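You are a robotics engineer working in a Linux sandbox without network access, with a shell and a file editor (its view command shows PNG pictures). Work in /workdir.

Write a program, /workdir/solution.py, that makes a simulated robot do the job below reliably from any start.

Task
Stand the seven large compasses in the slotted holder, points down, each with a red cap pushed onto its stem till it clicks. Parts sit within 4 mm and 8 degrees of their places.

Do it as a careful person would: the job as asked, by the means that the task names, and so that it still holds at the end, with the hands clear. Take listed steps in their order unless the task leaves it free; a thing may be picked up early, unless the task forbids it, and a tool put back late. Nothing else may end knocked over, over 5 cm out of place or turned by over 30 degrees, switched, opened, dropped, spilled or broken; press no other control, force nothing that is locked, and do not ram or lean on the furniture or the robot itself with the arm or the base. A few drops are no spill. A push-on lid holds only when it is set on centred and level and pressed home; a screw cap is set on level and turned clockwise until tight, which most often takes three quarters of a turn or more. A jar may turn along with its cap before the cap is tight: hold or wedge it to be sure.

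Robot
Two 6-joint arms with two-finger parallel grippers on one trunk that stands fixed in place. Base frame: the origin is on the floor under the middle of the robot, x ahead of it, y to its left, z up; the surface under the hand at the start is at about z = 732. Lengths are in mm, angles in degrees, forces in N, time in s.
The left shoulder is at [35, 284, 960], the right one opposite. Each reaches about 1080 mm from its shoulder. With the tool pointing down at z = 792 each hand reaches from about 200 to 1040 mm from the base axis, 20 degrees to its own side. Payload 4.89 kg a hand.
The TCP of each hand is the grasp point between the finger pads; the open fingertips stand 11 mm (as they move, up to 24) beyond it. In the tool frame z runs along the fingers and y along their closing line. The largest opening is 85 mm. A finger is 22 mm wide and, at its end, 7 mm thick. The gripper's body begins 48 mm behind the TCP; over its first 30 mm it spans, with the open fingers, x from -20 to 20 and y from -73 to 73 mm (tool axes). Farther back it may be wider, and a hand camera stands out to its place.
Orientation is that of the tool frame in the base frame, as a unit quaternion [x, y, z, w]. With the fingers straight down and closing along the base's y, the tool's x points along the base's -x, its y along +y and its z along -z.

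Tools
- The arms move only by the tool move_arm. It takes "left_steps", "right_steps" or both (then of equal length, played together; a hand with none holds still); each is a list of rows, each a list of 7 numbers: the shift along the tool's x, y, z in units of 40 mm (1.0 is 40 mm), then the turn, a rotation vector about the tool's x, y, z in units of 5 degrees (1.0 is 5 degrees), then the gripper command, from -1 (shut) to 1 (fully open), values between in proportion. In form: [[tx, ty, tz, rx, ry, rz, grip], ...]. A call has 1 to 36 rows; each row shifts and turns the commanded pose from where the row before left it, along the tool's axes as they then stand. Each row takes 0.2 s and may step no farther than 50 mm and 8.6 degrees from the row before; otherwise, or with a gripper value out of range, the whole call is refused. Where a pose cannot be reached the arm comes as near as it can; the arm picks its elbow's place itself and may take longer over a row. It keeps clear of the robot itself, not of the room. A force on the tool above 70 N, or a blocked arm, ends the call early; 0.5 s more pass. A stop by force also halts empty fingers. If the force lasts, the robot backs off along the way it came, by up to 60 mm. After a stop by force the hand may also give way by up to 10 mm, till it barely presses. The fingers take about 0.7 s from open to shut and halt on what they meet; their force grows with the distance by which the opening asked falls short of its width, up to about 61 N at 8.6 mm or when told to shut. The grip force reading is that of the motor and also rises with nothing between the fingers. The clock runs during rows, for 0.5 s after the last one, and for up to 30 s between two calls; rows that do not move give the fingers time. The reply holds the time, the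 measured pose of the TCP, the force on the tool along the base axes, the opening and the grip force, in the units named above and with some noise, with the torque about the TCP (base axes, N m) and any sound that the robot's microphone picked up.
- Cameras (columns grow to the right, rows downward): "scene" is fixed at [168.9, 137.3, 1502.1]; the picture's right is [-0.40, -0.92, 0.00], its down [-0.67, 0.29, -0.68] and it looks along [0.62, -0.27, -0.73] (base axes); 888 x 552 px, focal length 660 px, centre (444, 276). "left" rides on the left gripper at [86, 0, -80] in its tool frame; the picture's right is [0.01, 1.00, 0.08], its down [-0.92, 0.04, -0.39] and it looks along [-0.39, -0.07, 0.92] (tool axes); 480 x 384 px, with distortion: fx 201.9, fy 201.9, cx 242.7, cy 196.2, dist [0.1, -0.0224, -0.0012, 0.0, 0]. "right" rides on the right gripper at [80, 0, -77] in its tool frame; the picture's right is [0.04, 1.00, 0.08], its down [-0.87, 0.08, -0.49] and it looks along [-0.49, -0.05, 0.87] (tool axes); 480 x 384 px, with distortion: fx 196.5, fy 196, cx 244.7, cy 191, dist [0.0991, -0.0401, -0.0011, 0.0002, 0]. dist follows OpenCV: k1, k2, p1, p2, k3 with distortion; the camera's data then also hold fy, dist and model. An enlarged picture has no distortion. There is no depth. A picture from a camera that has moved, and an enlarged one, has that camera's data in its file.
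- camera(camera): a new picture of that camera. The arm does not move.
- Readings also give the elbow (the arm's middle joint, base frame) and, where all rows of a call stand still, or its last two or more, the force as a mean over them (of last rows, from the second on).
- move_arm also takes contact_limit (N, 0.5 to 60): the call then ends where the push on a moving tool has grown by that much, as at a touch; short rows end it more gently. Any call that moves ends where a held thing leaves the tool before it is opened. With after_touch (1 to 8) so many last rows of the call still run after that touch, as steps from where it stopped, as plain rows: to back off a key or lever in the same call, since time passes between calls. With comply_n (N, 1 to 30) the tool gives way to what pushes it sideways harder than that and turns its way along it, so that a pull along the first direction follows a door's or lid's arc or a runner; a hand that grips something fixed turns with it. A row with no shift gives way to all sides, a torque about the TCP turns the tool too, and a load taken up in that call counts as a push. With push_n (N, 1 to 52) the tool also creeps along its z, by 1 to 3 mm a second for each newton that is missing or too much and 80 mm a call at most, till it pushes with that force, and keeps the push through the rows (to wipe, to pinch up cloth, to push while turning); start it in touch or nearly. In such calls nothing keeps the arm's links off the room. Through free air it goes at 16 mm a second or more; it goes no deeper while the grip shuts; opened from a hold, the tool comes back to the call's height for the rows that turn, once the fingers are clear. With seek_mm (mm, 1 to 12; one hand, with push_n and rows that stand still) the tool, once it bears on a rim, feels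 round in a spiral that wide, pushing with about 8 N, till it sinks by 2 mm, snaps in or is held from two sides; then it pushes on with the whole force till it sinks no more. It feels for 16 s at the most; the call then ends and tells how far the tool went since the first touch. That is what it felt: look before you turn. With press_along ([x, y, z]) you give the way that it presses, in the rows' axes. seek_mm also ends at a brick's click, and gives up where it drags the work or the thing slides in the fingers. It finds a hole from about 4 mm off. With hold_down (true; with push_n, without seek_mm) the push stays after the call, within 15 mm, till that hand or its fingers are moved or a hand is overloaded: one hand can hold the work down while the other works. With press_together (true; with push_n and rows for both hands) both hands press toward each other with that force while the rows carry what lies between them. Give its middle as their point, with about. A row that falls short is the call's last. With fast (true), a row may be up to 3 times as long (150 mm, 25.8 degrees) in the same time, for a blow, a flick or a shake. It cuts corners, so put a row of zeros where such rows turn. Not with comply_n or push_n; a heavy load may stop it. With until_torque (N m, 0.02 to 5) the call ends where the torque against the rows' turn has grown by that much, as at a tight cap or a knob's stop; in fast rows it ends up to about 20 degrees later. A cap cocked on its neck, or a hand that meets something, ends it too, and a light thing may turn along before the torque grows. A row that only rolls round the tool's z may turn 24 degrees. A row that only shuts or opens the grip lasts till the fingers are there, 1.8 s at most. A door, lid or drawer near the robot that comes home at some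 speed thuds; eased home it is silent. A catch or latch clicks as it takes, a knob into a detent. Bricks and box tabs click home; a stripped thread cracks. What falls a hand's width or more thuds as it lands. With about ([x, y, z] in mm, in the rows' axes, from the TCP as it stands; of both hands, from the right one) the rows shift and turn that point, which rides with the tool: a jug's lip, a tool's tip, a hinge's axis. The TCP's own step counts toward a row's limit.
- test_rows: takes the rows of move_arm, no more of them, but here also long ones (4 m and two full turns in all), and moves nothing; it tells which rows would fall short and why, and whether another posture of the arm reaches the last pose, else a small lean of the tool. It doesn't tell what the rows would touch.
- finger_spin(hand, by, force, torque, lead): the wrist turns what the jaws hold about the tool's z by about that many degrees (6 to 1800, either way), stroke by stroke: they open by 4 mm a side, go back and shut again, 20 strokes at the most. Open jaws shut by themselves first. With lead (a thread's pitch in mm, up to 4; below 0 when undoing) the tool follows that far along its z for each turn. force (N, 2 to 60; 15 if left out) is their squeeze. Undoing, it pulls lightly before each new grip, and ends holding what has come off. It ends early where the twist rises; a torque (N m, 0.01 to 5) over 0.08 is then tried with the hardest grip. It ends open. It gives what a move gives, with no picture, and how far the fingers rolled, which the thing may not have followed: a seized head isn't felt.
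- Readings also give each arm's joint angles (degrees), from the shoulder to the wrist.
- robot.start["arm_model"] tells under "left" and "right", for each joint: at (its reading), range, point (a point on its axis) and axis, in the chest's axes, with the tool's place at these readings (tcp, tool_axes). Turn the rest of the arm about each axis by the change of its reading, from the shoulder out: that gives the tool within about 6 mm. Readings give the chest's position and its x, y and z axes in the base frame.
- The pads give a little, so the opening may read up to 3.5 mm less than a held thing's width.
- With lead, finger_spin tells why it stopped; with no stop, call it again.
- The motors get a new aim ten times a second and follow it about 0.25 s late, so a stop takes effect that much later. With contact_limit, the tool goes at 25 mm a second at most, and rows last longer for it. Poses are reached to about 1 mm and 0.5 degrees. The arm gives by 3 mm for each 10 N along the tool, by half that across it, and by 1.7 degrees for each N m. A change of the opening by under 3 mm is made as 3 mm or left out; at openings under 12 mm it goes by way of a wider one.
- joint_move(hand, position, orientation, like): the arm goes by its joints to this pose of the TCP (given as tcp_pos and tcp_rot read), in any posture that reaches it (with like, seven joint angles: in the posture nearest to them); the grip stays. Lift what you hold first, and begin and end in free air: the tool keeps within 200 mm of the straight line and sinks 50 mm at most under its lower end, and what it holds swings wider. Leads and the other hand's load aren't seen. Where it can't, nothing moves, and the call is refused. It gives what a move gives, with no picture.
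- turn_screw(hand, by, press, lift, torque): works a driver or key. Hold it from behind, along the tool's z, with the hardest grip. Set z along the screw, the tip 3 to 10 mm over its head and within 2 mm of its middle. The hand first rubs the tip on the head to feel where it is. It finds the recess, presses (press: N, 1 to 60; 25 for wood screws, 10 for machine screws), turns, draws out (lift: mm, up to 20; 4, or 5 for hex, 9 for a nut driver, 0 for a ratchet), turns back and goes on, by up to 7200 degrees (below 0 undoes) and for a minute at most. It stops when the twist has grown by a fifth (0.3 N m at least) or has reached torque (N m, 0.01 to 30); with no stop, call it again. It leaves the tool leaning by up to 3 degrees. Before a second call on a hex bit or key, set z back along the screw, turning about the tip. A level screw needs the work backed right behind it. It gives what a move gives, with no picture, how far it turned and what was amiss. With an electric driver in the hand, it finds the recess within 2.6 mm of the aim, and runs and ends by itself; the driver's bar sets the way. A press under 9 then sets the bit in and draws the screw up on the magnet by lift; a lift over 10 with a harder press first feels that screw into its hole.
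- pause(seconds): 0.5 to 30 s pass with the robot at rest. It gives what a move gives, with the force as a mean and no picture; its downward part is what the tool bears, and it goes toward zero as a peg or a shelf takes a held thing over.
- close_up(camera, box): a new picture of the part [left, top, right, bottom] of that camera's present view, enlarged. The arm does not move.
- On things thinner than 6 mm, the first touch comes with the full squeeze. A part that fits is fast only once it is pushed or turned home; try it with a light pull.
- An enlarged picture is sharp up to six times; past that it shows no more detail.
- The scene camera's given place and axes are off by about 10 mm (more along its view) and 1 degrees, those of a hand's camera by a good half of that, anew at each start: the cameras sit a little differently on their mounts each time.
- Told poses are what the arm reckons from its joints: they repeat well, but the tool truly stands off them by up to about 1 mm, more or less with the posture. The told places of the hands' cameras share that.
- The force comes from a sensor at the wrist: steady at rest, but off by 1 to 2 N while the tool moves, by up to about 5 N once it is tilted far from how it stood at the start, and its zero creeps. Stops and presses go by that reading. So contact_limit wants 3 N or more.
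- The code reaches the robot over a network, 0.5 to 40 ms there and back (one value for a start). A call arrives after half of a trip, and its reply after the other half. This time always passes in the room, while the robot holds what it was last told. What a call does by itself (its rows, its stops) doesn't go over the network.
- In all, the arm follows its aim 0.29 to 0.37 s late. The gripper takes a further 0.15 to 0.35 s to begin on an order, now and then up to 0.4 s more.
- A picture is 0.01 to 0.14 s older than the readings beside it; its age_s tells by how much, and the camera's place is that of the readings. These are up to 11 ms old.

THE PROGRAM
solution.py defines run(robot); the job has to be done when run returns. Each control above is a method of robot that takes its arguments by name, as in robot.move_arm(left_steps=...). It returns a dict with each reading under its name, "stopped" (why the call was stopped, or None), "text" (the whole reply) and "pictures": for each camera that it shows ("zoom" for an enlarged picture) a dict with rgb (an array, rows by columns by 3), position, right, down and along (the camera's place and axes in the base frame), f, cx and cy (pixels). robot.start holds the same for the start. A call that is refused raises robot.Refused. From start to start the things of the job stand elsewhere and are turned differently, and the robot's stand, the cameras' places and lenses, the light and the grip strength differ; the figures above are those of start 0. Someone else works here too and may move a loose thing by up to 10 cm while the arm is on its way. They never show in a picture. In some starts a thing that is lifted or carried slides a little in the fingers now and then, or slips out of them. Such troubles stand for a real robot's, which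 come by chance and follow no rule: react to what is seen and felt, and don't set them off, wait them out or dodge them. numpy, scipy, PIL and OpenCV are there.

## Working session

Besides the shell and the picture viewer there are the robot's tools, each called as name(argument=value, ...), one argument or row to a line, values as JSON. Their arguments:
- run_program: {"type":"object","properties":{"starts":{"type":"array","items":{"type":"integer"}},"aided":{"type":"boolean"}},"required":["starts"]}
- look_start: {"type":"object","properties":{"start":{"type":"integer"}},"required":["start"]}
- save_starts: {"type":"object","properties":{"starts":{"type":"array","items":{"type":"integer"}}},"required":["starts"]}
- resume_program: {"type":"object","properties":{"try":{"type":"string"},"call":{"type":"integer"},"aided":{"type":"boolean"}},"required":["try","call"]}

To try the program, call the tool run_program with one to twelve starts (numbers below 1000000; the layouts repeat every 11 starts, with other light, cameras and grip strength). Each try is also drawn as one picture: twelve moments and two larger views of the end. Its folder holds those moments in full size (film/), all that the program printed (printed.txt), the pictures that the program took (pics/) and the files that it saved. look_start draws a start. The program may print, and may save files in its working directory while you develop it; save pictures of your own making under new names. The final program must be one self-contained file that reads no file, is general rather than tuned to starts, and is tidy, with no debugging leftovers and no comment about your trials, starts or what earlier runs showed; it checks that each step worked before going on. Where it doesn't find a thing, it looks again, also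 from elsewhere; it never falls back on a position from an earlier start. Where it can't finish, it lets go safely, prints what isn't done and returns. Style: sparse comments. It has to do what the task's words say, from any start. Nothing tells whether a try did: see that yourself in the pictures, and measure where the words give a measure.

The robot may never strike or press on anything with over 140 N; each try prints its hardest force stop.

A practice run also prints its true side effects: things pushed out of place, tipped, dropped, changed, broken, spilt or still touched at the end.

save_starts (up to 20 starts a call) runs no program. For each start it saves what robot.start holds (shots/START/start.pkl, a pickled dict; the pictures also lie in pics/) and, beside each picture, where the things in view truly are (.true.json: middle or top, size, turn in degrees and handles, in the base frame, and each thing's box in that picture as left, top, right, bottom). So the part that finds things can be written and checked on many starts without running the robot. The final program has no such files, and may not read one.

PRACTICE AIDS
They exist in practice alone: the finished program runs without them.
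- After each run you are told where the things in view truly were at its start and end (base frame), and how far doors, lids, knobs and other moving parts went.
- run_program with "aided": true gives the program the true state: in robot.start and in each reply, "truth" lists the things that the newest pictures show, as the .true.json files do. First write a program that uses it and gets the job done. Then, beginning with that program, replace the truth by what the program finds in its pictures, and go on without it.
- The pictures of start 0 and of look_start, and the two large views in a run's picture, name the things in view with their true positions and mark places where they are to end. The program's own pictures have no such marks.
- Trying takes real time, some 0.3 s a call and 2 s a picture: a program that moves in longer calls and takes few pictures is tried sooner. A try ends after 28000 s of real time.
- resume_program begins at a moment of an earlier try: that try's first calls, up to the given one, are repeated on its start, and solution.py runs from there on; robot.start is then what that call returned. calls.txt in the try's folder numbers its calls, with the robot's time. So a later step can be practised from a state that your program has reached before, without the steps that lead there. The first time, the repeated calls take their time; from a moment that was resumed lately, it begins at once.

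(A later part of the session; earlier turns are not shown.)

```bash
cd /workdir && cat src/c1_fit.py src/c2_room.py
```

```text
# ---------------------------------------------------------------- shapes and their poses in pictures

def circle(z, radius, n=24):
    a = np.arange(n) * 2 * np.pi / n
    return np.c_[radius * np.cos(a), radius * np.sin(a), np.full(n, z)]


def section(z, a, b, cut=0.0, x=0.0):
    """The corners of a rectangle of half sides a and b with bevelled edges."""
    return np.array([(x + i * u, j * v, z) for i in (-1, 1) for j in (-1, 1) for u, v in ((a, b - cut), (a - cut, b))])


def part(tone, *sections):
    return tone, np.vstack(sections)


# A shape is a list of convex parts. A compass has its origin at the top of the stem and its points
# toward -z; a cap has its origin in the middle and its mouth toward -z.
HEAD = [part("blue", circle(0, STEM_RADIUS), circle(-18, STEM_RADIUS)),
        part("blue", circle(-18, STEM_RADIUS), section(-22, 5, 4.2, 2.2)),
        part("blue", section(-22, 5, 4.2, 2.2), section(-26, 8.7, 5.4, 2.2), section(-30, 10.6, 5.8, 2),
             section(-41, 11, 5.8, 1.4), section(-60, 10, 5.8, 1), section(-HEAD_LENGTH, 9, 5, 1))]
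LEGS = [part("metal", section(-HEAD_LENGTH, 3.55, 2.3, 0.3, side * 4.25), section(-133, 2.2, 2.2, 0.3, side * 2.9))
        for side in (-1, 1)] + [part("metal", section(-133, 5.3, 2.6, 0.3), section(-145.5, 5.3, 2.6, 0.3))]
CAP = [part("red", circle(-CAP_LENGTH / 2, CAP_RADIUS), circle(CAP_LENGTH / 2, CAP_RADIUS))]
SLOT_X = (np.arange(COUNT) - (COUNT - 1) / 2) * PITCH
SLOTS = [part("dark", section(0, 9, 3.6, x=x)) for x in SLOT_X]


class Boxes:
    """Boxes, each given as a pose and its low and high corners."""

    def __init__(self, boxes):
        self.R = np.reshape([T[:3, :3] for T, _, _ in boxes], (-1, 3, 3))
        self.middle = np.reshape([apply(T, np.add(lo, hi) / 2) for T, lo, hi in boxes], (-1, 1, 3))
        self.half = np.reshape([np.abs(np.subtract(hi, lo)) / 2 for _, lo, hi in boxes], (-1, 1, 3))

    def distance(self, balls):
        """The gap between each box and the nearest of the spheres."""
        d = np.abs((balls[:, :3] - self.middle) @ self.R) - self.half
        return (norm(np.maximum(d, 0)) + np.minimum(d.max(-1), 0) - balls[:, 3]).min(1)

    def hide(self, eye, points):
        a, b = (eye - self.middle) @ self.R, (points - self.middle) @ self.R
        d = np.where(np.abs(b - a) < 1e-9, 1e-9, b - a)
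        t0, t1 = (-self.half - a) / d, (self.half - a) / d
        enter, leave = np.minimum(t0, t1).max(-1), np.maximum(t0, t1).min(-1)
        return np.any((enter < leave) & (enter < 1) & (leave > 0), 0)


def hull(pixels):
    return cv2.convexHull(np.float32(pixels), returnPoints=False).ravel()


def outline(shape, T, view):
    """Visible points of the shape's outline (in its own frame), their outward normals in the picture, their tones."""
    points, normals, owners, polygons = [], [], [], []
    for k, (_, corners) in enumerate(shape):
        uv = view.project(apply(T, corners))
        ring = hull(uv)
        ring = np.r_[ring, ring[0]]
        side = np.diff(uv[ring], axis=0)
        out = unit(side)[:, ::-1] * [1, -1]
        run = np.r_[0, np.cumsum(norm(side))]
        at = np.linspace(0, run[-1], int(np.clip(run[-1] / 3, 4, 200)), endpoint=False)
        points.append(np.column_stack([np.interp(at, run, c) for c in corners[ring].T]))
        normals.append(out[np.minimum(np.searchsorted(run, at, "right"), len(out)) - 1])
        owners.append(np.full(len(at), k))
        polygons.append((out, np.sum(out * uv[ring[:-1]], 1)))
    points, normals, owners = np.vstack(points), np.vstack(normals), np.concatenate(owners)
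    world = apply(T, points)
    uv = view.project(world)
    keep = view.sees(world, 5) & ~view.hidden(world)
    for k, (out, limit) in enumerate(polygons):
        keep &= (owners == k) | (((uv + 2 * normals) @ out.T - limit).max(1) > 0)
    return points[keep], normals[keep], np.array([tone for tone, _ in shape])[owners[keep]]


def edge_profiles(view, uv, normals, tones, reach):
    """Along each normal, at whole pixels from -reach to reach: the colour's slope, and whether the tones suit."""
    grid = uv[:, None] + np.arange(-reach - 3, reach + 4)[:, None] * normals[:, None]
    aside = normals[:, None, ::-1] * [1.2, -1.2]
    colour = sum(sample(view.colour, grid + k * aside) for k in (-1, 0, 1)) / 3
    slope = norm(colour[:, 4:-2] - colour[:, 2:-4])
    suits = np.ones(slope.shape)
    for tone in set(tones) - {"metal"}:
        rows = tones == tone
        t = sample(view.tones["light" if tone == "dark" else tone], grid[rows])
        inner, outer = t[:, :-6], t[:, 6:]
        if tone == "dark":
            suits[rows] = np.clip((t[:, 5:-1] - t[:, 1:-5]) / 0.15, 0, 1)
        else:
            suits[rows] = np.clip(inner / 0.05 - 1, 0, 1) * np.clip((0.7 * inner - outer) / 0.07, 0, 1)
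    return slope, suits


def edge_planes(shape, T, view, reach):
    """Outline points with an edge within reach (mm), the normals of those edges' planes of sight, and how many sought."""
    points, normals, tones = outline(shape, T, view)
    if not len(points):
        return points, points, 0
    uv = view.project(apply(T, points))
    n = int(np.clip(reach * view.scale(apply(T, points.mean(0))), 2, 60)) + 1
    slope, suits = edge_profiles(view, uv, normals, tones, n)
    before, here, after = slope[:, :-2], slope[:, 1:-1], slope[:, 2:]
    steps = np.arange(1 - n, n)
    score = (here >= before) * (here > after) * here / (here + 25) * suits[:, 1:-1]
    best = np.arange(len(uv)), (score * np.exp(-0.7 * (steps / n) ** 2)).argmax(1)
    offset = steps[best[1]] + 0.5 * (after - before)[best] / np.maximum((2 * here - before - after)[best], 1e-6)
    found = score[best] > 0.14
    uv, normals = (uv + offset[:, None] * normals)[found], normals[found]
    return points[found], unit(np.cross(view.rays(uv), view.rays(uv + normals[:, ::-1] * [1, -1]))), len(found)


def fit(shape, T, views, spread, reach=2.5):
    """Draw the pose T onto the edges in the views, each of which may shift by about its slack.

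    spread is how far the pose may be off (mm and degrees, in its own axes). Gives the pose and,
    for each view, the share of the outline that lies on an edge (nan if too little of it shows).
    """
    first, size = T, 6 + 3 * len(views)
    stiffness = 1 / np.r_[spread, np.repeat([v.slack for v in views], 3)] ** 2
    start = np.ravel([v.shift for v in views])
    for step in (1, 0.7, 0.4, 0.2, 0.1):
        edges = [edge_planes(shape, T, view, reach * step) for view in views]
        for _ in range(4):
            A = np.diag(stiffness)
            b = -stiffness * np.r_[untwist(inv(first) @ T), np.ravel([v.shift for v in views]) - start]
            shares = []
            for k, (view, (points, planes, sought)) in enumerate(zip(views, edges)):
                world = apply(T, points)
                miss = np.sum(planes * (world - view.eye), 1)
                grain = np.maximum(0.8 / view.scale(world), 0.12)
                weight = 1 / (2 * grain) ** 2 / (1 + (miss / np.maximum(1.5 * grain, reach * step / 2)) ** 2) ** 2
                J = np.zeros((len(points), size))
                J[:, :3] = planes @ T[:3, :3]
                J[:, 3:6] = np.radians(np.cross(points, J[:, :3]))
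                J[:, 6 + 3 * k:9 + 3 * k] = -planes
                A += J.T @ (J * weight[:, None])
                b -= J.T @ (miss * weight)
                shares.append(np.sum(np.abs(miss) < 2.5 * grain) / sought if sought >= 12 else np.nan)
            x = np.linalg.solve(A, b)
            T = T @ twist(x[:6])
            for view, shift in zip(views, x[6:].reshape(-1, 3)):
                view.shift = view.shift + shift
    return T, np.array(shares)


def silhouette(shape, T, view, shrink, size, origin=(0, 0)):
    mask = np.zeros(size, np.uint8)
    for _, corners in shape:
        uv = (view.project(apply(T, corners)) + 0.5) * shrink - 0.5 - origin
        cv2.fillConvexPoly(mask, np.int32(np.clip(uv[hull(uv)], -4000, 4000) * 16), 1, shift=4)
    return mask


def search(shape, guesses, view, radius, taken=()):
    """Slide the silhouette of each guessed pose over the view's patches of its tone, by up to radius (mm).

    Gives for each guess how well it covers them (1 at best) and the pixel at which its middle then lies.
    """
    tone, corners = shape[0][0], np.vstack([c for _, c in shape])
    middle = shape[-1][1].mean(0)
    scale = view.scale(apply(guesses[0], middle))
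    shrink = min(1.0, 2.0 / scale)
    image = np.clip((view.tones[tone] - 0.07) / 0.08, 0, 1)
    image = cv2.resize(image, None, fx=shrink, fy=shrink, interpolation=cv2.INTER_AREA)
    for T in taken:
        image[silhouette(shape, T, view, shrink, image.shape) > 0] = 0
    n = int(radius * scale * shrink) + 1
    scores, pixels = [], []
    for T in guesses:
        uv = view.project(apply(T, corners)) * shrink
        origin = np.floor(uv.min(0)) - 5
        width, height = np.int32(np.minimum(uv.max(0) - origin + 6, 400))
        inside = silhouette(shape, T, view, shrink, (height, width), origin)
        rim = cv2.dilate(inside, np.ones((7, 7), np.uint8)) - inside
        window = cv2.warpAffine(image, np.c_[np.eye(2), n - origin], (width + 2 * n, height + 2 * n))
        match = cv2.matchTemplate(window, np.float32(inside - 0.5 * rim) / inside.sum(dtype=np.float32), cv2.TM_CCORR)
        _, score, _, at = cv2.minMaxLoc(match)
        scores.append(score)
        pixels.append(view.project(apply(T, middle)) + (np.array(at) - n) / shrink)
    return np.array(scores), np.array(pixels)


def locate(shape, guesses, views, radius, spread, taken=()):
    """The guess that covers the patches best in all views, moved to where their lines of sight meet."""
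    results = [search(shape, guesses, view, radius, taken) for view in views]
    best = np.argmax(sum(scores for scores, _ in results))
    middle = apply(guesses[best], shape[-1][1].mean(0))
    A, b = np.diag(1 / np.square(spread)), np.zeros(3)
    for view, (scores, pixels) in zip(views, results):
        ray = view.rays(pixels[best])
        across = (np.eye(3) - np.outer(ray, ray)) * max(scores[best] - 0.3, 0) ** 2
        A, b = A + across, b + across @ (view.eye - middle)
    return moved(guesses[best], np.linalg.solve(A, b)), np.array([scores[best] for scores, _ in results])


def swing_legs(T, views):
    """Tilt a compass about its head to where its legs lie on the most edges."""
    pivot = pose(p=[0, 0, -40])
    tilts = np.array([(a, b, 0) for a in np.arange(-2.5, 2.6, 0.1) for b in np.arange(-2.5, 2.6, 0.1)])
    score = -0.01 * norm(tilts) ** 2
    for view in views:
        points, normals, tones = outline(LEGS, T, view)
        if len(points) >= 12:
            uv = view.project(apply(T, points))
            slope, _ = edge_profiles(view, uv, normals, tones, 40)
            rate = [np.sum((view.project(apply(T @ pivot @ turn(axis, 1) @ inv(pivot), points)) - uv) * normals, 1)
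                    for axis in (EX, EY)]
            at = np.int32(np.clip(np.round(tilts[:, :2] @ rate) + 40, 0, 80))
            score += (slope / (slope + 15))[np.arange(len(uv)), at].mean(1)
    return T @ pivot @ turn(tilts[score.argmax()], 1) @ inv(pivot)


def fit_compass(T, views, spread, reach=2.5):
    T, shares = fit(HEAD, T, views, spread, reach)
    if not np.any(shares > 0.4):
        return T, shares
    return fit(HEAD + LEGS, swing_legs(T, views), views, spread, 0.7)


def mouth_evidence(T, view):
    """Which end of a cap the view faces (-1: the one taken for the mouth), how squarely, and how clearly a hole shows."""
    facing = unit(view.eye - T[:3, 3]) @ T[:3, 2]
    end = np.sign(facing)
    rings = np.array([circle(end * CAP_LENGTH / 2, r) for r in (0.7, 1.6, 3.2)])
    world = apply(T, rings)
    if not view.sees(world, 2).all() or view.hidden(world[2]).any():
        return end, 0.0, 0.0
    light = np.log(sample(view.colour, view.project(world)).sum(-1) + 20)
    return end, abs(facing), np.abs(light[:2] - light[2]).mean()


# ---------------------------------------------------------------- clearance and paths

def fingertip(opening):
    """How far the fingertips stand beyond the TCP; the fingers swing on parallel links."""
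    return np.sqrt(57.0 ** 2 - (opening / 2 - 6.3) ** 2) - 33.0


def row_of_balls(a, b, radius, count):
    return np.c_[np.linspace(a, b, count), np.full(count, radius)]


def place_balls(T, balls):
    return np.c_[apply(T, balls[:, :3]), balls[:, 3]]


@functools.lru_cache(None)
def hand_balls(opening):
    """Spheres that cover the fingers, and the rest of the gripper with its camera, in the tool frame."""
    tip, y = fingertip(opening), opening / 2
    fingers = [row_of_balls((x, s * (y + out), tip - back), (x, s * (y + out), tip - 36), radius, 6)
               for s in (-1, 1) for x, out, back, radius in ((-6.5, 4, 4, 5), (6.5, 4, 4, 5), (0, 8, 9, 7))]
    body = [row_of_balls((0, 0, -110), (0, 0, -140), 40, 2), row_of_balls((45, 0, -122), (65, 0, -112), 11, 2),
            row_of_balls((85, 0, -96), (85, 0, -96), 28, 1)]
    for s in (-1, 1):
        body += [row_of_balls((0, s * (y + 16), tip - 50), (0, s * 56, -82), 16, 5),
                 row_of_balls((0, s * 15, -78), (0, s * 25, -90), 29, 2),
                 row_of_balls((-41, s * 10, -90), (-41, s * 10, -120), 18, 3)]
        body += [row_of_balls((x, s * (y + 9), tip - 48), (x, s * 13, -70), 10, 5) for x in (-11, 11)]
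    return np.vstack(fingers), np.vstack(body)


def finger_boxes(T, opening):
    tip, y = fingertip(opening), opening / 2
    return [(T, (-x, s * (y - 0.8), tip - 45), (x, s * (y + out), tip - back))
            for s in (-1, 1) for x, out, back in ((12, 8.5, 2), (9, 8.5, -1), (8.5, 15, 4))]


def ball_gap(a, b):
    return (cdist(a[:, :3], b[:, :3]) - a[:, 3:] - b[:, 3]).min()


def balls_hide(balls, eye, points):
    way = points - eye
    to = balls[:, :3] - eye
    t = np.clip(to @ way.T / np.sum(way * way, 1), 0, 1)
    return np.any(norm(to[:, None] - t[..., None] * way) < balls[:, 3:], 0)


class Room:
    """What the arms have to keep clear of. The holder's frame lies on its top, with y toward the front."""

    def __init__(self):
        self.table, self.holder, self.litter = TABLE_GUESS, None, UNSEEN_HEIGHT
        self.solid = self.scenery = self.pegs = Boxes([])
        self.filled = np.zeros(COUNT, bool)

    def furnish(self, holder, leaflet):
        self.holder, self.table, self.litter = holder, holder[2, 3] - HOLDER_HEIGHT, LITTER_HEIGHT
        wood = [(holder, (-170, -16, -26), (170, 16, -0.5))]
        wood += [(holder, (s * 152, -16, -HOLDER_HEIGHT), (s * 170, 16, -20)) for s in (-1, 1)]
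        wall = (holder, (-500, -900, -200), (500, -280, 900))
        self.scenery = Boxes(wood + [leaflet])
        self.solid = Boxes(wood + [leaflet, wall])
        self.pegs = Boxes([(holder, (x - 11, -6, 0), (x + 11, 6, HEAD_LENGTH + 5)) for x in SLOT_X])

    def seat(self, slot):
        """The pose of a compass that stands in this slot."""
        return self.holder @ pose(p=[SLOT_X[slot], 0, HEAD_LENGTH])

    def gaps(self, arm, q, opening, load=None, low=False):
        """The gap between the arm and the room, and those to the places of the standing compasses.

        With low, the fingers may go down among the things on the table.
        """
        T = arm.chain.forward(q)
        links = arm.chain.balls(q)
        fingers, body = (place_balls(T, balls) for balls in hand_balls(opening))
        if load is not None:
            fingers = np.vstack([fingers, place_balls(T, load)])
        whole = np.vstack([links + [0, 0, 0, 8], body, fingers])
        high = whole[:-len(fingers)] if low else whole
        gap = min((high[:, 2] - high[:, 3])[12:].min() - self.table - self.litter, (body[:, 0] - body[:, 3]).min() - 170,
                  ball_gap(whole[len(links):], links[:22]) - 8, *self.solid.distance(whole[3:]))
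        return gap, self.pegs.distance(whole)

    def gap(self, arm, q, opening, load=None, low=False):
        gap, pegs = self.gaps(arm, q, opening, load, low)
        return min([gap, *pegs[self.filled[:len(pegs)]]])

    def route(self, arm, goal, other):
        """Joint waypoints to the pose goal, clear of the room and of the spheres other; None if there are none."""
        start, end = arm.joints, arm.chain.solve(goal)
        if end is None:
            return None

        def gap(q):
            return min(self.gap(arm, q, arm.span, arm.load), ball_gap(arm.balls(q), other) - 25)

        spare = gap(start), gap(end)
        if spare[1] < -1:
            return None

        def clear(a, b):
            line = np.linspace(a, b, int(np.abs((b - a) * JOINT_REACH).sum() / 12) + 2)[1:]
            for q in (*line[::-5], *line):
                near = [g - 1.5 + np.abs((q - e) * JOINT_REACH).max() / 8 for g, e in zip(spare, (start, end))]
                if gap(q) < min(TRAVEL_GAP, *near):
                    return False
            return True

        def raised(T, shift):
            return arm.chain.solve(moved(T, shift))

        here = arm.pose
        ways = [[]]
        for height in (40, 90, 160, 250):
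            for back in (0, 0.4):
                a, b = (raised(T, height * (UP - back * unit(flat(T[:3, 3] - arm.chain.base)))) for T in (here, goal))
                ways += [[a], [b], [a, b], [a, arm.home_joints, b]]
        random = np.random.default_rng(0)
        ways += [[(start + end) / 2 + random.normal(0, [12, 15, 20, 30, 25, 30]) - [0, 12, 0, 0, 0, 0]] for _ in range(60)]
        ways = [[start, *way, end] for way in ways if all(q is not None and arm.chain.slack(q) >= 0 for q in way)]
        for way in sorted(ways, key=lambda way: norm(np.diff(way, axis=0) * JOINT_REACH).sum()):
            if all(clear(a, b) for a, b in zip(way, way[1:])):
                return way
        return None
```

```bash
cd /workdir && cat src/d_arm.py src/e_plan.py
```

```text
# ---------------------------------------------------------------- the robot

class Eye(Camera):
    """A camera that takes pictures; arm is the arm it rides on, if any."""

    def __init__(self, robot, name, arm=None):
        super().__init__(name)
        self.robot, self.arm = robot, arm
        self.first = View(self, robot.start["pictures"][name])
        self.bracket = inv(arm.pose) @ self.first.told if arm else None

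    def preview(self, tool=None):
        """The view's geometry, now or with the tool at that pose."""
        view = copy.copy(self.first)
        if self.arm:
            view.told = (self.arm.pose if tool is None else tool) @ self.bracket
        return view

    def _view(self, picture):
        view = View(self, picture)
        view.tool = view.told @ inv(self.bracket) if self.arm else None
        return view

    def wide(self):
        return self._view(self.robot.camera(camera=self.name)["pictures"][self.name])

    def zoom(self, points, margin=4.0):
        """An enlarged picture that holds these points and that many millimetres around them."""
        view = self.preview()
        points = np.reshape(points, (-1, 3))
        uv = view.project(points)
        extent = np.ptp(uv, axis=0) + 2 * margin * view.scale(points).max()
        half = view.size * np.clip((extent / view.size).max(), 1 / 6, 1) / 2
        middle = np.clip((uv.min(0) + uv.max(0)) / 2, half, view.size - half)
        box = [int(round(v)) for v in (*(middle - half), *(middle + half))]
        return self._view(self.robot.close_up(camera=self.name, box=box)["pictures"]["zoom"])


class Arm:
    def __init__(self, robot, name, readings):
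        self.robot, self.name, self.readings = robot, name, readings
        self.chain = Chain(robot.start["arm_model"][name], robot.start["chest position"])
        self.eye = Eye(robot, name, self)
        self.opening, self.load = OPEN, None
        self.home = frame([430, 0.72 * self.chain.base[1], TABLE_GUESS + 390], -UP, -EX)
        self.home_joints = self.chain.solve(self.home)

    def _read(self, key):
        return np.array(self.readings[f"{self.name}_{key}"], float)

    @property
    def pose(self):
        return pose(Rotation.from_quat(self._read("tcp_rot")).as_matrix(), self._read("tcp_pos"))

    @property
    def joints(self):
        return np.delete(self._read("joint angles"), 2)

    @property
    def width(self):
        return float(self._read("grip_width"))

    @property
    def force(self):
        return self._read("wrist_force")

    @property
    def span(self):
        return round(max(self.width, 0))

    def balls(self, q=None):
        q = self.joints if q is None else q
        hand = [*hand_balls(self.span)] + ([] if self.load is None else [self.load])
        return np.vstack([self.chain.balls(q), place_balls(self.chain.forward(q), np.vstack(hand))])

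    def screens(self, eye, tool=None, opening=None):
        """Tests for what the arm hides from that eye, now or with its tool at that pose."""
        q, tool = (self.joints, self.pose) if tool is None else (self.chain.solve(tool), tool)
        opening = self.span if opening is None else opening
        balls = np.vstack([self.chain.balls(q), place_balls(tool, hand_balls(opening)[1])]) * [1, 1, 1, 0.92]
        balls = balls[norm(balls[:, :3] - eye) > balls[:, 3] + 12]
        return [functools.partial(balls_hide, balls), Boxes(finger_boxes(tool, opening)).hide]

    def aims(self, place, target):
        """Tool poses, with their joint angles, that put the camera at place with target in its picture; handiest first."""
        z = unit(target - place)
        level, back = frame(place, z, np.cross(UP + 0.01 * EX, z)), inv(self.eye.bracket @ self.eye.mount)
        found, now = [], self.joints
        for roll, (tip, pan) in itertools.product(range(0, 360, 30), ((-14, 0), (-30, 0), (-16, 28), (-16, -28))):
            T = level @ turn(UP, roll) @ turn(EX, tip) @ turn(EY, pan) @ back
            q = self.chain.solve(T)
            if q is not None and T[2, 2] < 0.1:
                found.append((norm(q - now) + abs(pan) + abs(tip) - 3 * min(self.chain.slack(q), 20), T, q))
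        return [(T, q) for _, T, q in sorted(found, key=lambda f: f[0])]

    def _play(self, steps, **options):
        grip = 2 * self.opening / OPEN - 1
        rows = [[float(x) for x in (*(v[:3] / 40), *(v[3:] / 5), grip)] for v in steps]
        reply = self.robot.move_arm(**{f"{self.name}_steps": rows}, **options)
        self.readings.update(reply)
        return reply

    def follow(self, poses, **options):
        for i in range(0, len(poses), 36):
            part = [self.pose] + poses[i:i + 36]
            reply = self._play([untwist(inv(a) @ b) for a, b in zip(part, part[1:])], **options)
            if reply["stopped"]:
                break
        return reply

    def line(self, goal, mm=20.0, degrees=5.0, **options):
        return self.follow(straight(self.pose, goal, mm, degrees) + [goal], **options)

    def sweep(self, way, goal):
        """Follow joint waypoints to the pose goal."""
        poses = [self.pose]
        for a, b in zip(way, way[1:]):
            for q in np.linspace(a, b, int(np.abs((b - a) * JOINT_REACH).sum() / 4) + 2)[1:]:
                T = self.chain.forward(q)
                step = untwist(inv(poses[-1]) @ T)
                if norm(step[:3]) > 28 or norm(step[3:]) > 6.3:
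                    poses.append(T)
        return self.follow(poses[1:] + [goal, goal])

    def shift(self, by, mm=20.0, **options):
        return self.line(moved(self.pose, by), mm, **options)

    def jaws(self, opening):
        self.opening = opening
        return self._play(np.zeros((2, 6)))


# ---------------------------------------------------------------- things and grasps

@dataclasses.dataclass(frozen=True, eq=False)
class Kind:
    name: str
    tone: str
    shape: list  # what shows by its tone
    solid: list
    balls: np.ndarray
    top: float  # z of the upper end in its own frame
    width: float  # between the fingers
    hover: float  # height of its origin over the seat before it goes in
    rest: float  # the same once it is home


COMPASSES = Kind("compass", "blue", HEAD, HEAD + LEGS,
                 np.vstack([row_of_balls((0, 0, -30), (0, 0, -54), 11, 3), row_of_balls((0, 0, -70), (0, 0, -149), 6, 9)]),
                 top=0.0, width=2 * STEM_RADIUS, hover=COMPASS_LENGTH - HEAD_LENGTH + 12, rest=0.0)
CAPS = Kind("cap", "red", CAP, CAP, row_of_balls((0, 0, -6), (0, 0, 6), CAP_RADIUS, 3),
            top=CAP_LENGTH / 2, width=2 * CAP_RADIUS, hover=CAP_LENGTH / 2 + 14, rest=-7.0)


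@dataclasses.dataclass(eq=False)
class Thing:
    kind: Kind
    pose: np.ndarray
    views: list = dataclasses.field(default_factory=list)
    mouth: float = 0.0  # how sure it is that a cap's mouth is toward -z

    @property
    def middle(self):
        return apply(self.pose, self.kind.shape[-1][1].mean(0))

    @property
    def ends(self):
        return apply(self.pose, [(0, 0, self.kind.top), (0, 0, self.kind.solid[-1][1][:, 2].min())])


@dataclasses.dataclass(eq=False)
class Grasp:
    arm: Arm
    tool: np.ndarray
    inward: np.ndarray  # the way along which the fingers come down round the thing
    depth: float  # how far they then reach past its axis
    opening: int
    style: tuple  # lean, roll and swivel
    cost: float
    crowded: np.ndarray  # slots whose compasses would be in the way

    @property
    def ready(self):
        return moved(self.tool, -14 * self.inward - 30 * self.tool[:3, 2])


def lying(kind, middle, yaw, pitch=0.0, roll=0.0):
    """A pose with the kind's middle at that point and its axis along yaw and pitch."""
    return frame(middle, heading(yaw, pitch), heading(yaw + 90)) @ turn(UP, roll) @ pose(p=-kind.shape[-1][1].mean(0))


def upright(T):
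    """The nearest pose to T whose z axis points up."""
    axis = np.cross(T[:3, 2], UP)
    return pose(turn(unit(axis), angle(T[:3, 2], UP))[:3, :3] @ T[:3, :3], T[:3, 3])


class Relief:
    """A height map, a cell to the millimetre, of what lies round the upper end of a thing."""

    REACH = 60

    def __init__(self, thing, others, table):
        n = 2 * self.REACH + 1
        self.corner = thing.ends[0, :2] - self.REACH
        self.height = np.zeros((n, n), np.float32)
        x, y = np.meshgrid(*(self.corner[:, None] + np.arange(n)))
        wood, bare, pegs = np.zeros((3, n, n), bool)
        for view in thing.views:
            grid = np.stack([x, y, np.full(x.shape, table + BOARD_HEIGHT)], -1)
            uv = view.project(grid)
            shown = view.sees(grid) & ~view.hidden(grid.reshape(-1, 3)).reshape(n, n)
            shown &= ~ndimage.binary_dilation((sample(view.tones["red"], uv) > 0.09) | (sample(view.tones["blue"], uv) > 0.07))
            timber = shown & (sample(view.tones["wood"], uv) > 0.075)
            wood, bare = wood | timber, bare | (shown & ~timber)
            if thing.kind is CAPS:
                grey = shown & ~timber
                specks = ndimage.binary_opening(grey, np.ones((2, 2)))
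                specks &= ~ndimage.binary_propagation(ndimage.binary_opening(grey, np.ones((7, 7))), mask=grey)
                pegs |= specks & (ndimage.uniform_filter(timber * 1.0, 11) > 0.3)
        board = ndimage.binary_closing(ndimage.binary_opening(wood & ~bare, np.ones((3, 3))), np.ones((7, 7)))
        self.height[board] = BOARD_HEIGHT
        self.height[pegs] = PEG_HEIGHT
        for other in others:
            for _, corners in other.kind.solid:
                points = apply(other.pose, corners)
                mask = np.zeros((n, n), np.uint8)
                cv2.fillConvexPoly(mask, np.int32(np.round(points[hull(points[:, :2]), :2] - self.corner)), 1)
                self.height = np.maximum(self.height, mask * np.float32(points[:, 2].max() - table))
        self.height = cv2.dilate(self.height, np.ones((3, 3))) + table

    def clearance(self, points):
        i, j = np.int32(np.clip(np.round(points[..., :2] - self.corner), 0, 2 * self.REACH)).T
        return (points[..., 2] - self.height[j, i].T).min(-1)


@functools.lru_cache(None)
def finger_skin(opening, width):
    """Points on the ends of the fingers all along their way from that opening to that width."""
    tip = fingertip(opening)
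    rim = [(s * (7 + 4 * np.sin(a)), tip - 4 + 4 * np.cos(a)) for s in (-1, 1) for a in np.radians([0, 30, 60, 90])]
    rim += [(x, tip) for x in (-3.5, 0, 3.5)] + [(s * 11, tip - back) for s in (-1, 1) for back in (8, 12, 17, 24, 32)]
    points = [(x, s * y, z) for x, z in rim for s in (-1, 1) for y in np.arange(opening / 2 + 7.5, width / 2, -2.3)]
    points += [(x, s * (opening / 2 + out), tip - back) for x in (-7, 0, 7) for s in (-1, 1)
               for out, back in ((10.5, 5), (14, 9), (14, 16), (14, 25))]
    return np.array(points)


def grasp_pose(thing, style, opening):
    """The tool's pose with the fingers just level with the thing's axis, and the way in.

    The hand leans toward the upper end, rolls about the thing's axis and swivels about the way in.
    A swivel of None is the grasp for fitting the thing, which keeps to its upper end.
    """
    lean, roll, swivel = style
    axis = thing.pose[:3, 2]
    down = -UP if abs(axis[2]) < 0.95 else EX
    if swivel is None or thing.kind is COMPASSES:
        at, corner = thing.kind.top - np.clip(0.3 * (lean - 20), -6, 6), -7
        if lean < 0:
            at, corner = thing.kind.top - 10, 7
    else:
        at, corner = 0, -7 * np.sign(lean)
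    base = frame(apply(thing.pose, [0, 0, at]), down - axis * (axis @ down), -axis) @ turn(EX, roll)
    if swivel:
        base = frame(base[:3, 3], -UP, -axis + 0.01 * EX) @ turn(UP, swivel)
    return base @ turn(EY, lean) @ pose(p=[-corner, 0, 4 - fingertip(opening)]) @ turn(EY, -lean) @ pose(
        p=[0, 0, -4]) @ turn(EY, lean), base[:3, 2]


class Planner:
    def __init__(self, room, arms):
        self.room, self.arms = room, arms

    def rate(self, arm, poses, opening, load=None, low=False):
        """The cost of working at these poses and the slots that have to be empty for it; None if it can't be done."""
        cost, crowded = 0.0, np.zeros(COUNT, bool)
        joints = [arm.chain.solve(T) for T in poses]
        if any(q is None for q in joints) or np.ptp(joints, axis=0).max() > 60:
            return None
        for q in joints:
            gap, pegs = self.room.gaps(arm, q, opening, load, low)
            if gap < 1:
                return None
            crowded |= pegs < 3
            cost = max(cost, max(0, 1 - gap / 25) * 3 + max(0, 1 - arm.chain.slack(q) / 18) * 5)
        return cost, crowded

    def grasps(self, thing, relief, styles, arms=None):
        kind, found = thing.kind, []
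        depths = np.arange(8.0, 0.4, -0.5)
        for style in styles:
            lean, roll, swivel = style
            across = np.radians(swivel or 0)
            width = round(kind.width * abs(np.cos(across)) + CAP_LENGTH * abs(np.sin(across)))
            spare, least = (0.4, 2.5 if swivel is None else 1.0) if kind is CAPS else (1.2, 3.0)
            choices = []
            for opening in (width + 11, max(width + 6, 13)):
                level, inward = grasp_pose(thing, style, opening)
                skin = apply(level, finger_skin(opening, width))
                free = depths[relief.clearance(skin + depths[:, None, None] * inward) >= spare]
                if len(free) and free[0] >= least:
                    choices.append((max(0, 6 - free[0]) + (opening < width + 11) * 0.8, free[0], opening, level))
            if not choices:
                continue
            cost, depth, opening, level = min(choices, key=lambda c: c[0])
            cost += abs(lean - (38 if swivel is None else 0)) / 10 + abs(roll) / 12 + 3 * abs(np.sin(2 * across))
            for arm in arms or self.arms:
                grasp = Grasp(arm, moved(level, depth * inward), inward, depth, opening, style, cost, None)
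                rating = self.rate(arm, [grasp.tool, grasp.ready], opening, low=True)
                if rating and not (rating[1] & self.room.filled).any():
                    grasp.cost, grasp.crowded = cost + rating[0], rating[1]
                    found.append(grasp)
        return sorted(found, key=lambda g: g.cost)

    def seating(self, arm, kind, hold, slot):
        """The best way to fit a thing that sits in the tool as hold: cost, crowded slots, its pose when home."""
        best = None
        for yaw in (0, 180) if kind is COMPASSES else range(0, 360, 12):
            home = self.room.seat(slot) @ turn(UP, yaw) @ pose(p=[0, 0, kind.rest])
            tool = home @ inv(hold)
            toward = -unit(flat(tool[:3, 2])) @ self.room.holder[:3, 1]
            if toward < 0.2 and tool[2, 2] > -0.9:
                continue
            rating = self.rate(arm, [tool, moved(tool, (kind.hover - kind.rest + 6) * UP)], 20)
            if rating:
                rating[1][slot] = False
                cost = rating[0] + 2 * (1 - toward)
                if not (rating[1] & self.room.filled).any() and (best is None or cost < best[0]):
                    best = (cost, rating[1], home)
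        return best

    def assign(self, things, options, slots):
        """The grasp and slot for the first thing that leave the others, taken in order, the best choices."""
        seatings = {}

        def seating(i, grasp, slot):
            thing = things[i]
            hold = inv(grasp.tool) @ thing.pose
            key = (grasp.arm, grasp.style, slot, i == 0)
            if key not in seatings:
                seatings[key] = self.seating(grasp.arm, thing.kind, hold, slot)
            return seatings[key]

        def bits(mask):
            return frozenset(np.flatnonzero(mask))

        table = {(i, slot): sorted(((g.cost + s[0], bits(g.crowded | s[1]), g) for g in options[i][:24]
                                    for s in [seating(i, g, slot)] if s), key=lambda row: row[0])
                 for i in range(len(things)) for slot in slots}

        @functools.lru_cache(None)
        def best(i, used):
            if i == len(things) or len(used) == len(slots):
                return 0, None, None
            choices = [(30 + best(i + 1, used)[0], None, None)] if i else [(1e9, None, None)]
            for slot in set(slots) - used:
                for cost, crowded, grasp in table[i, slot]:
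                    if not crowded & used:
                        choices.append((cost + best(i + 1, used | {slot})[0], grasp, slot))
                        break
            return min(choices, key=lambda c: c[0])

        return best(0, frozenset())[1:]
```

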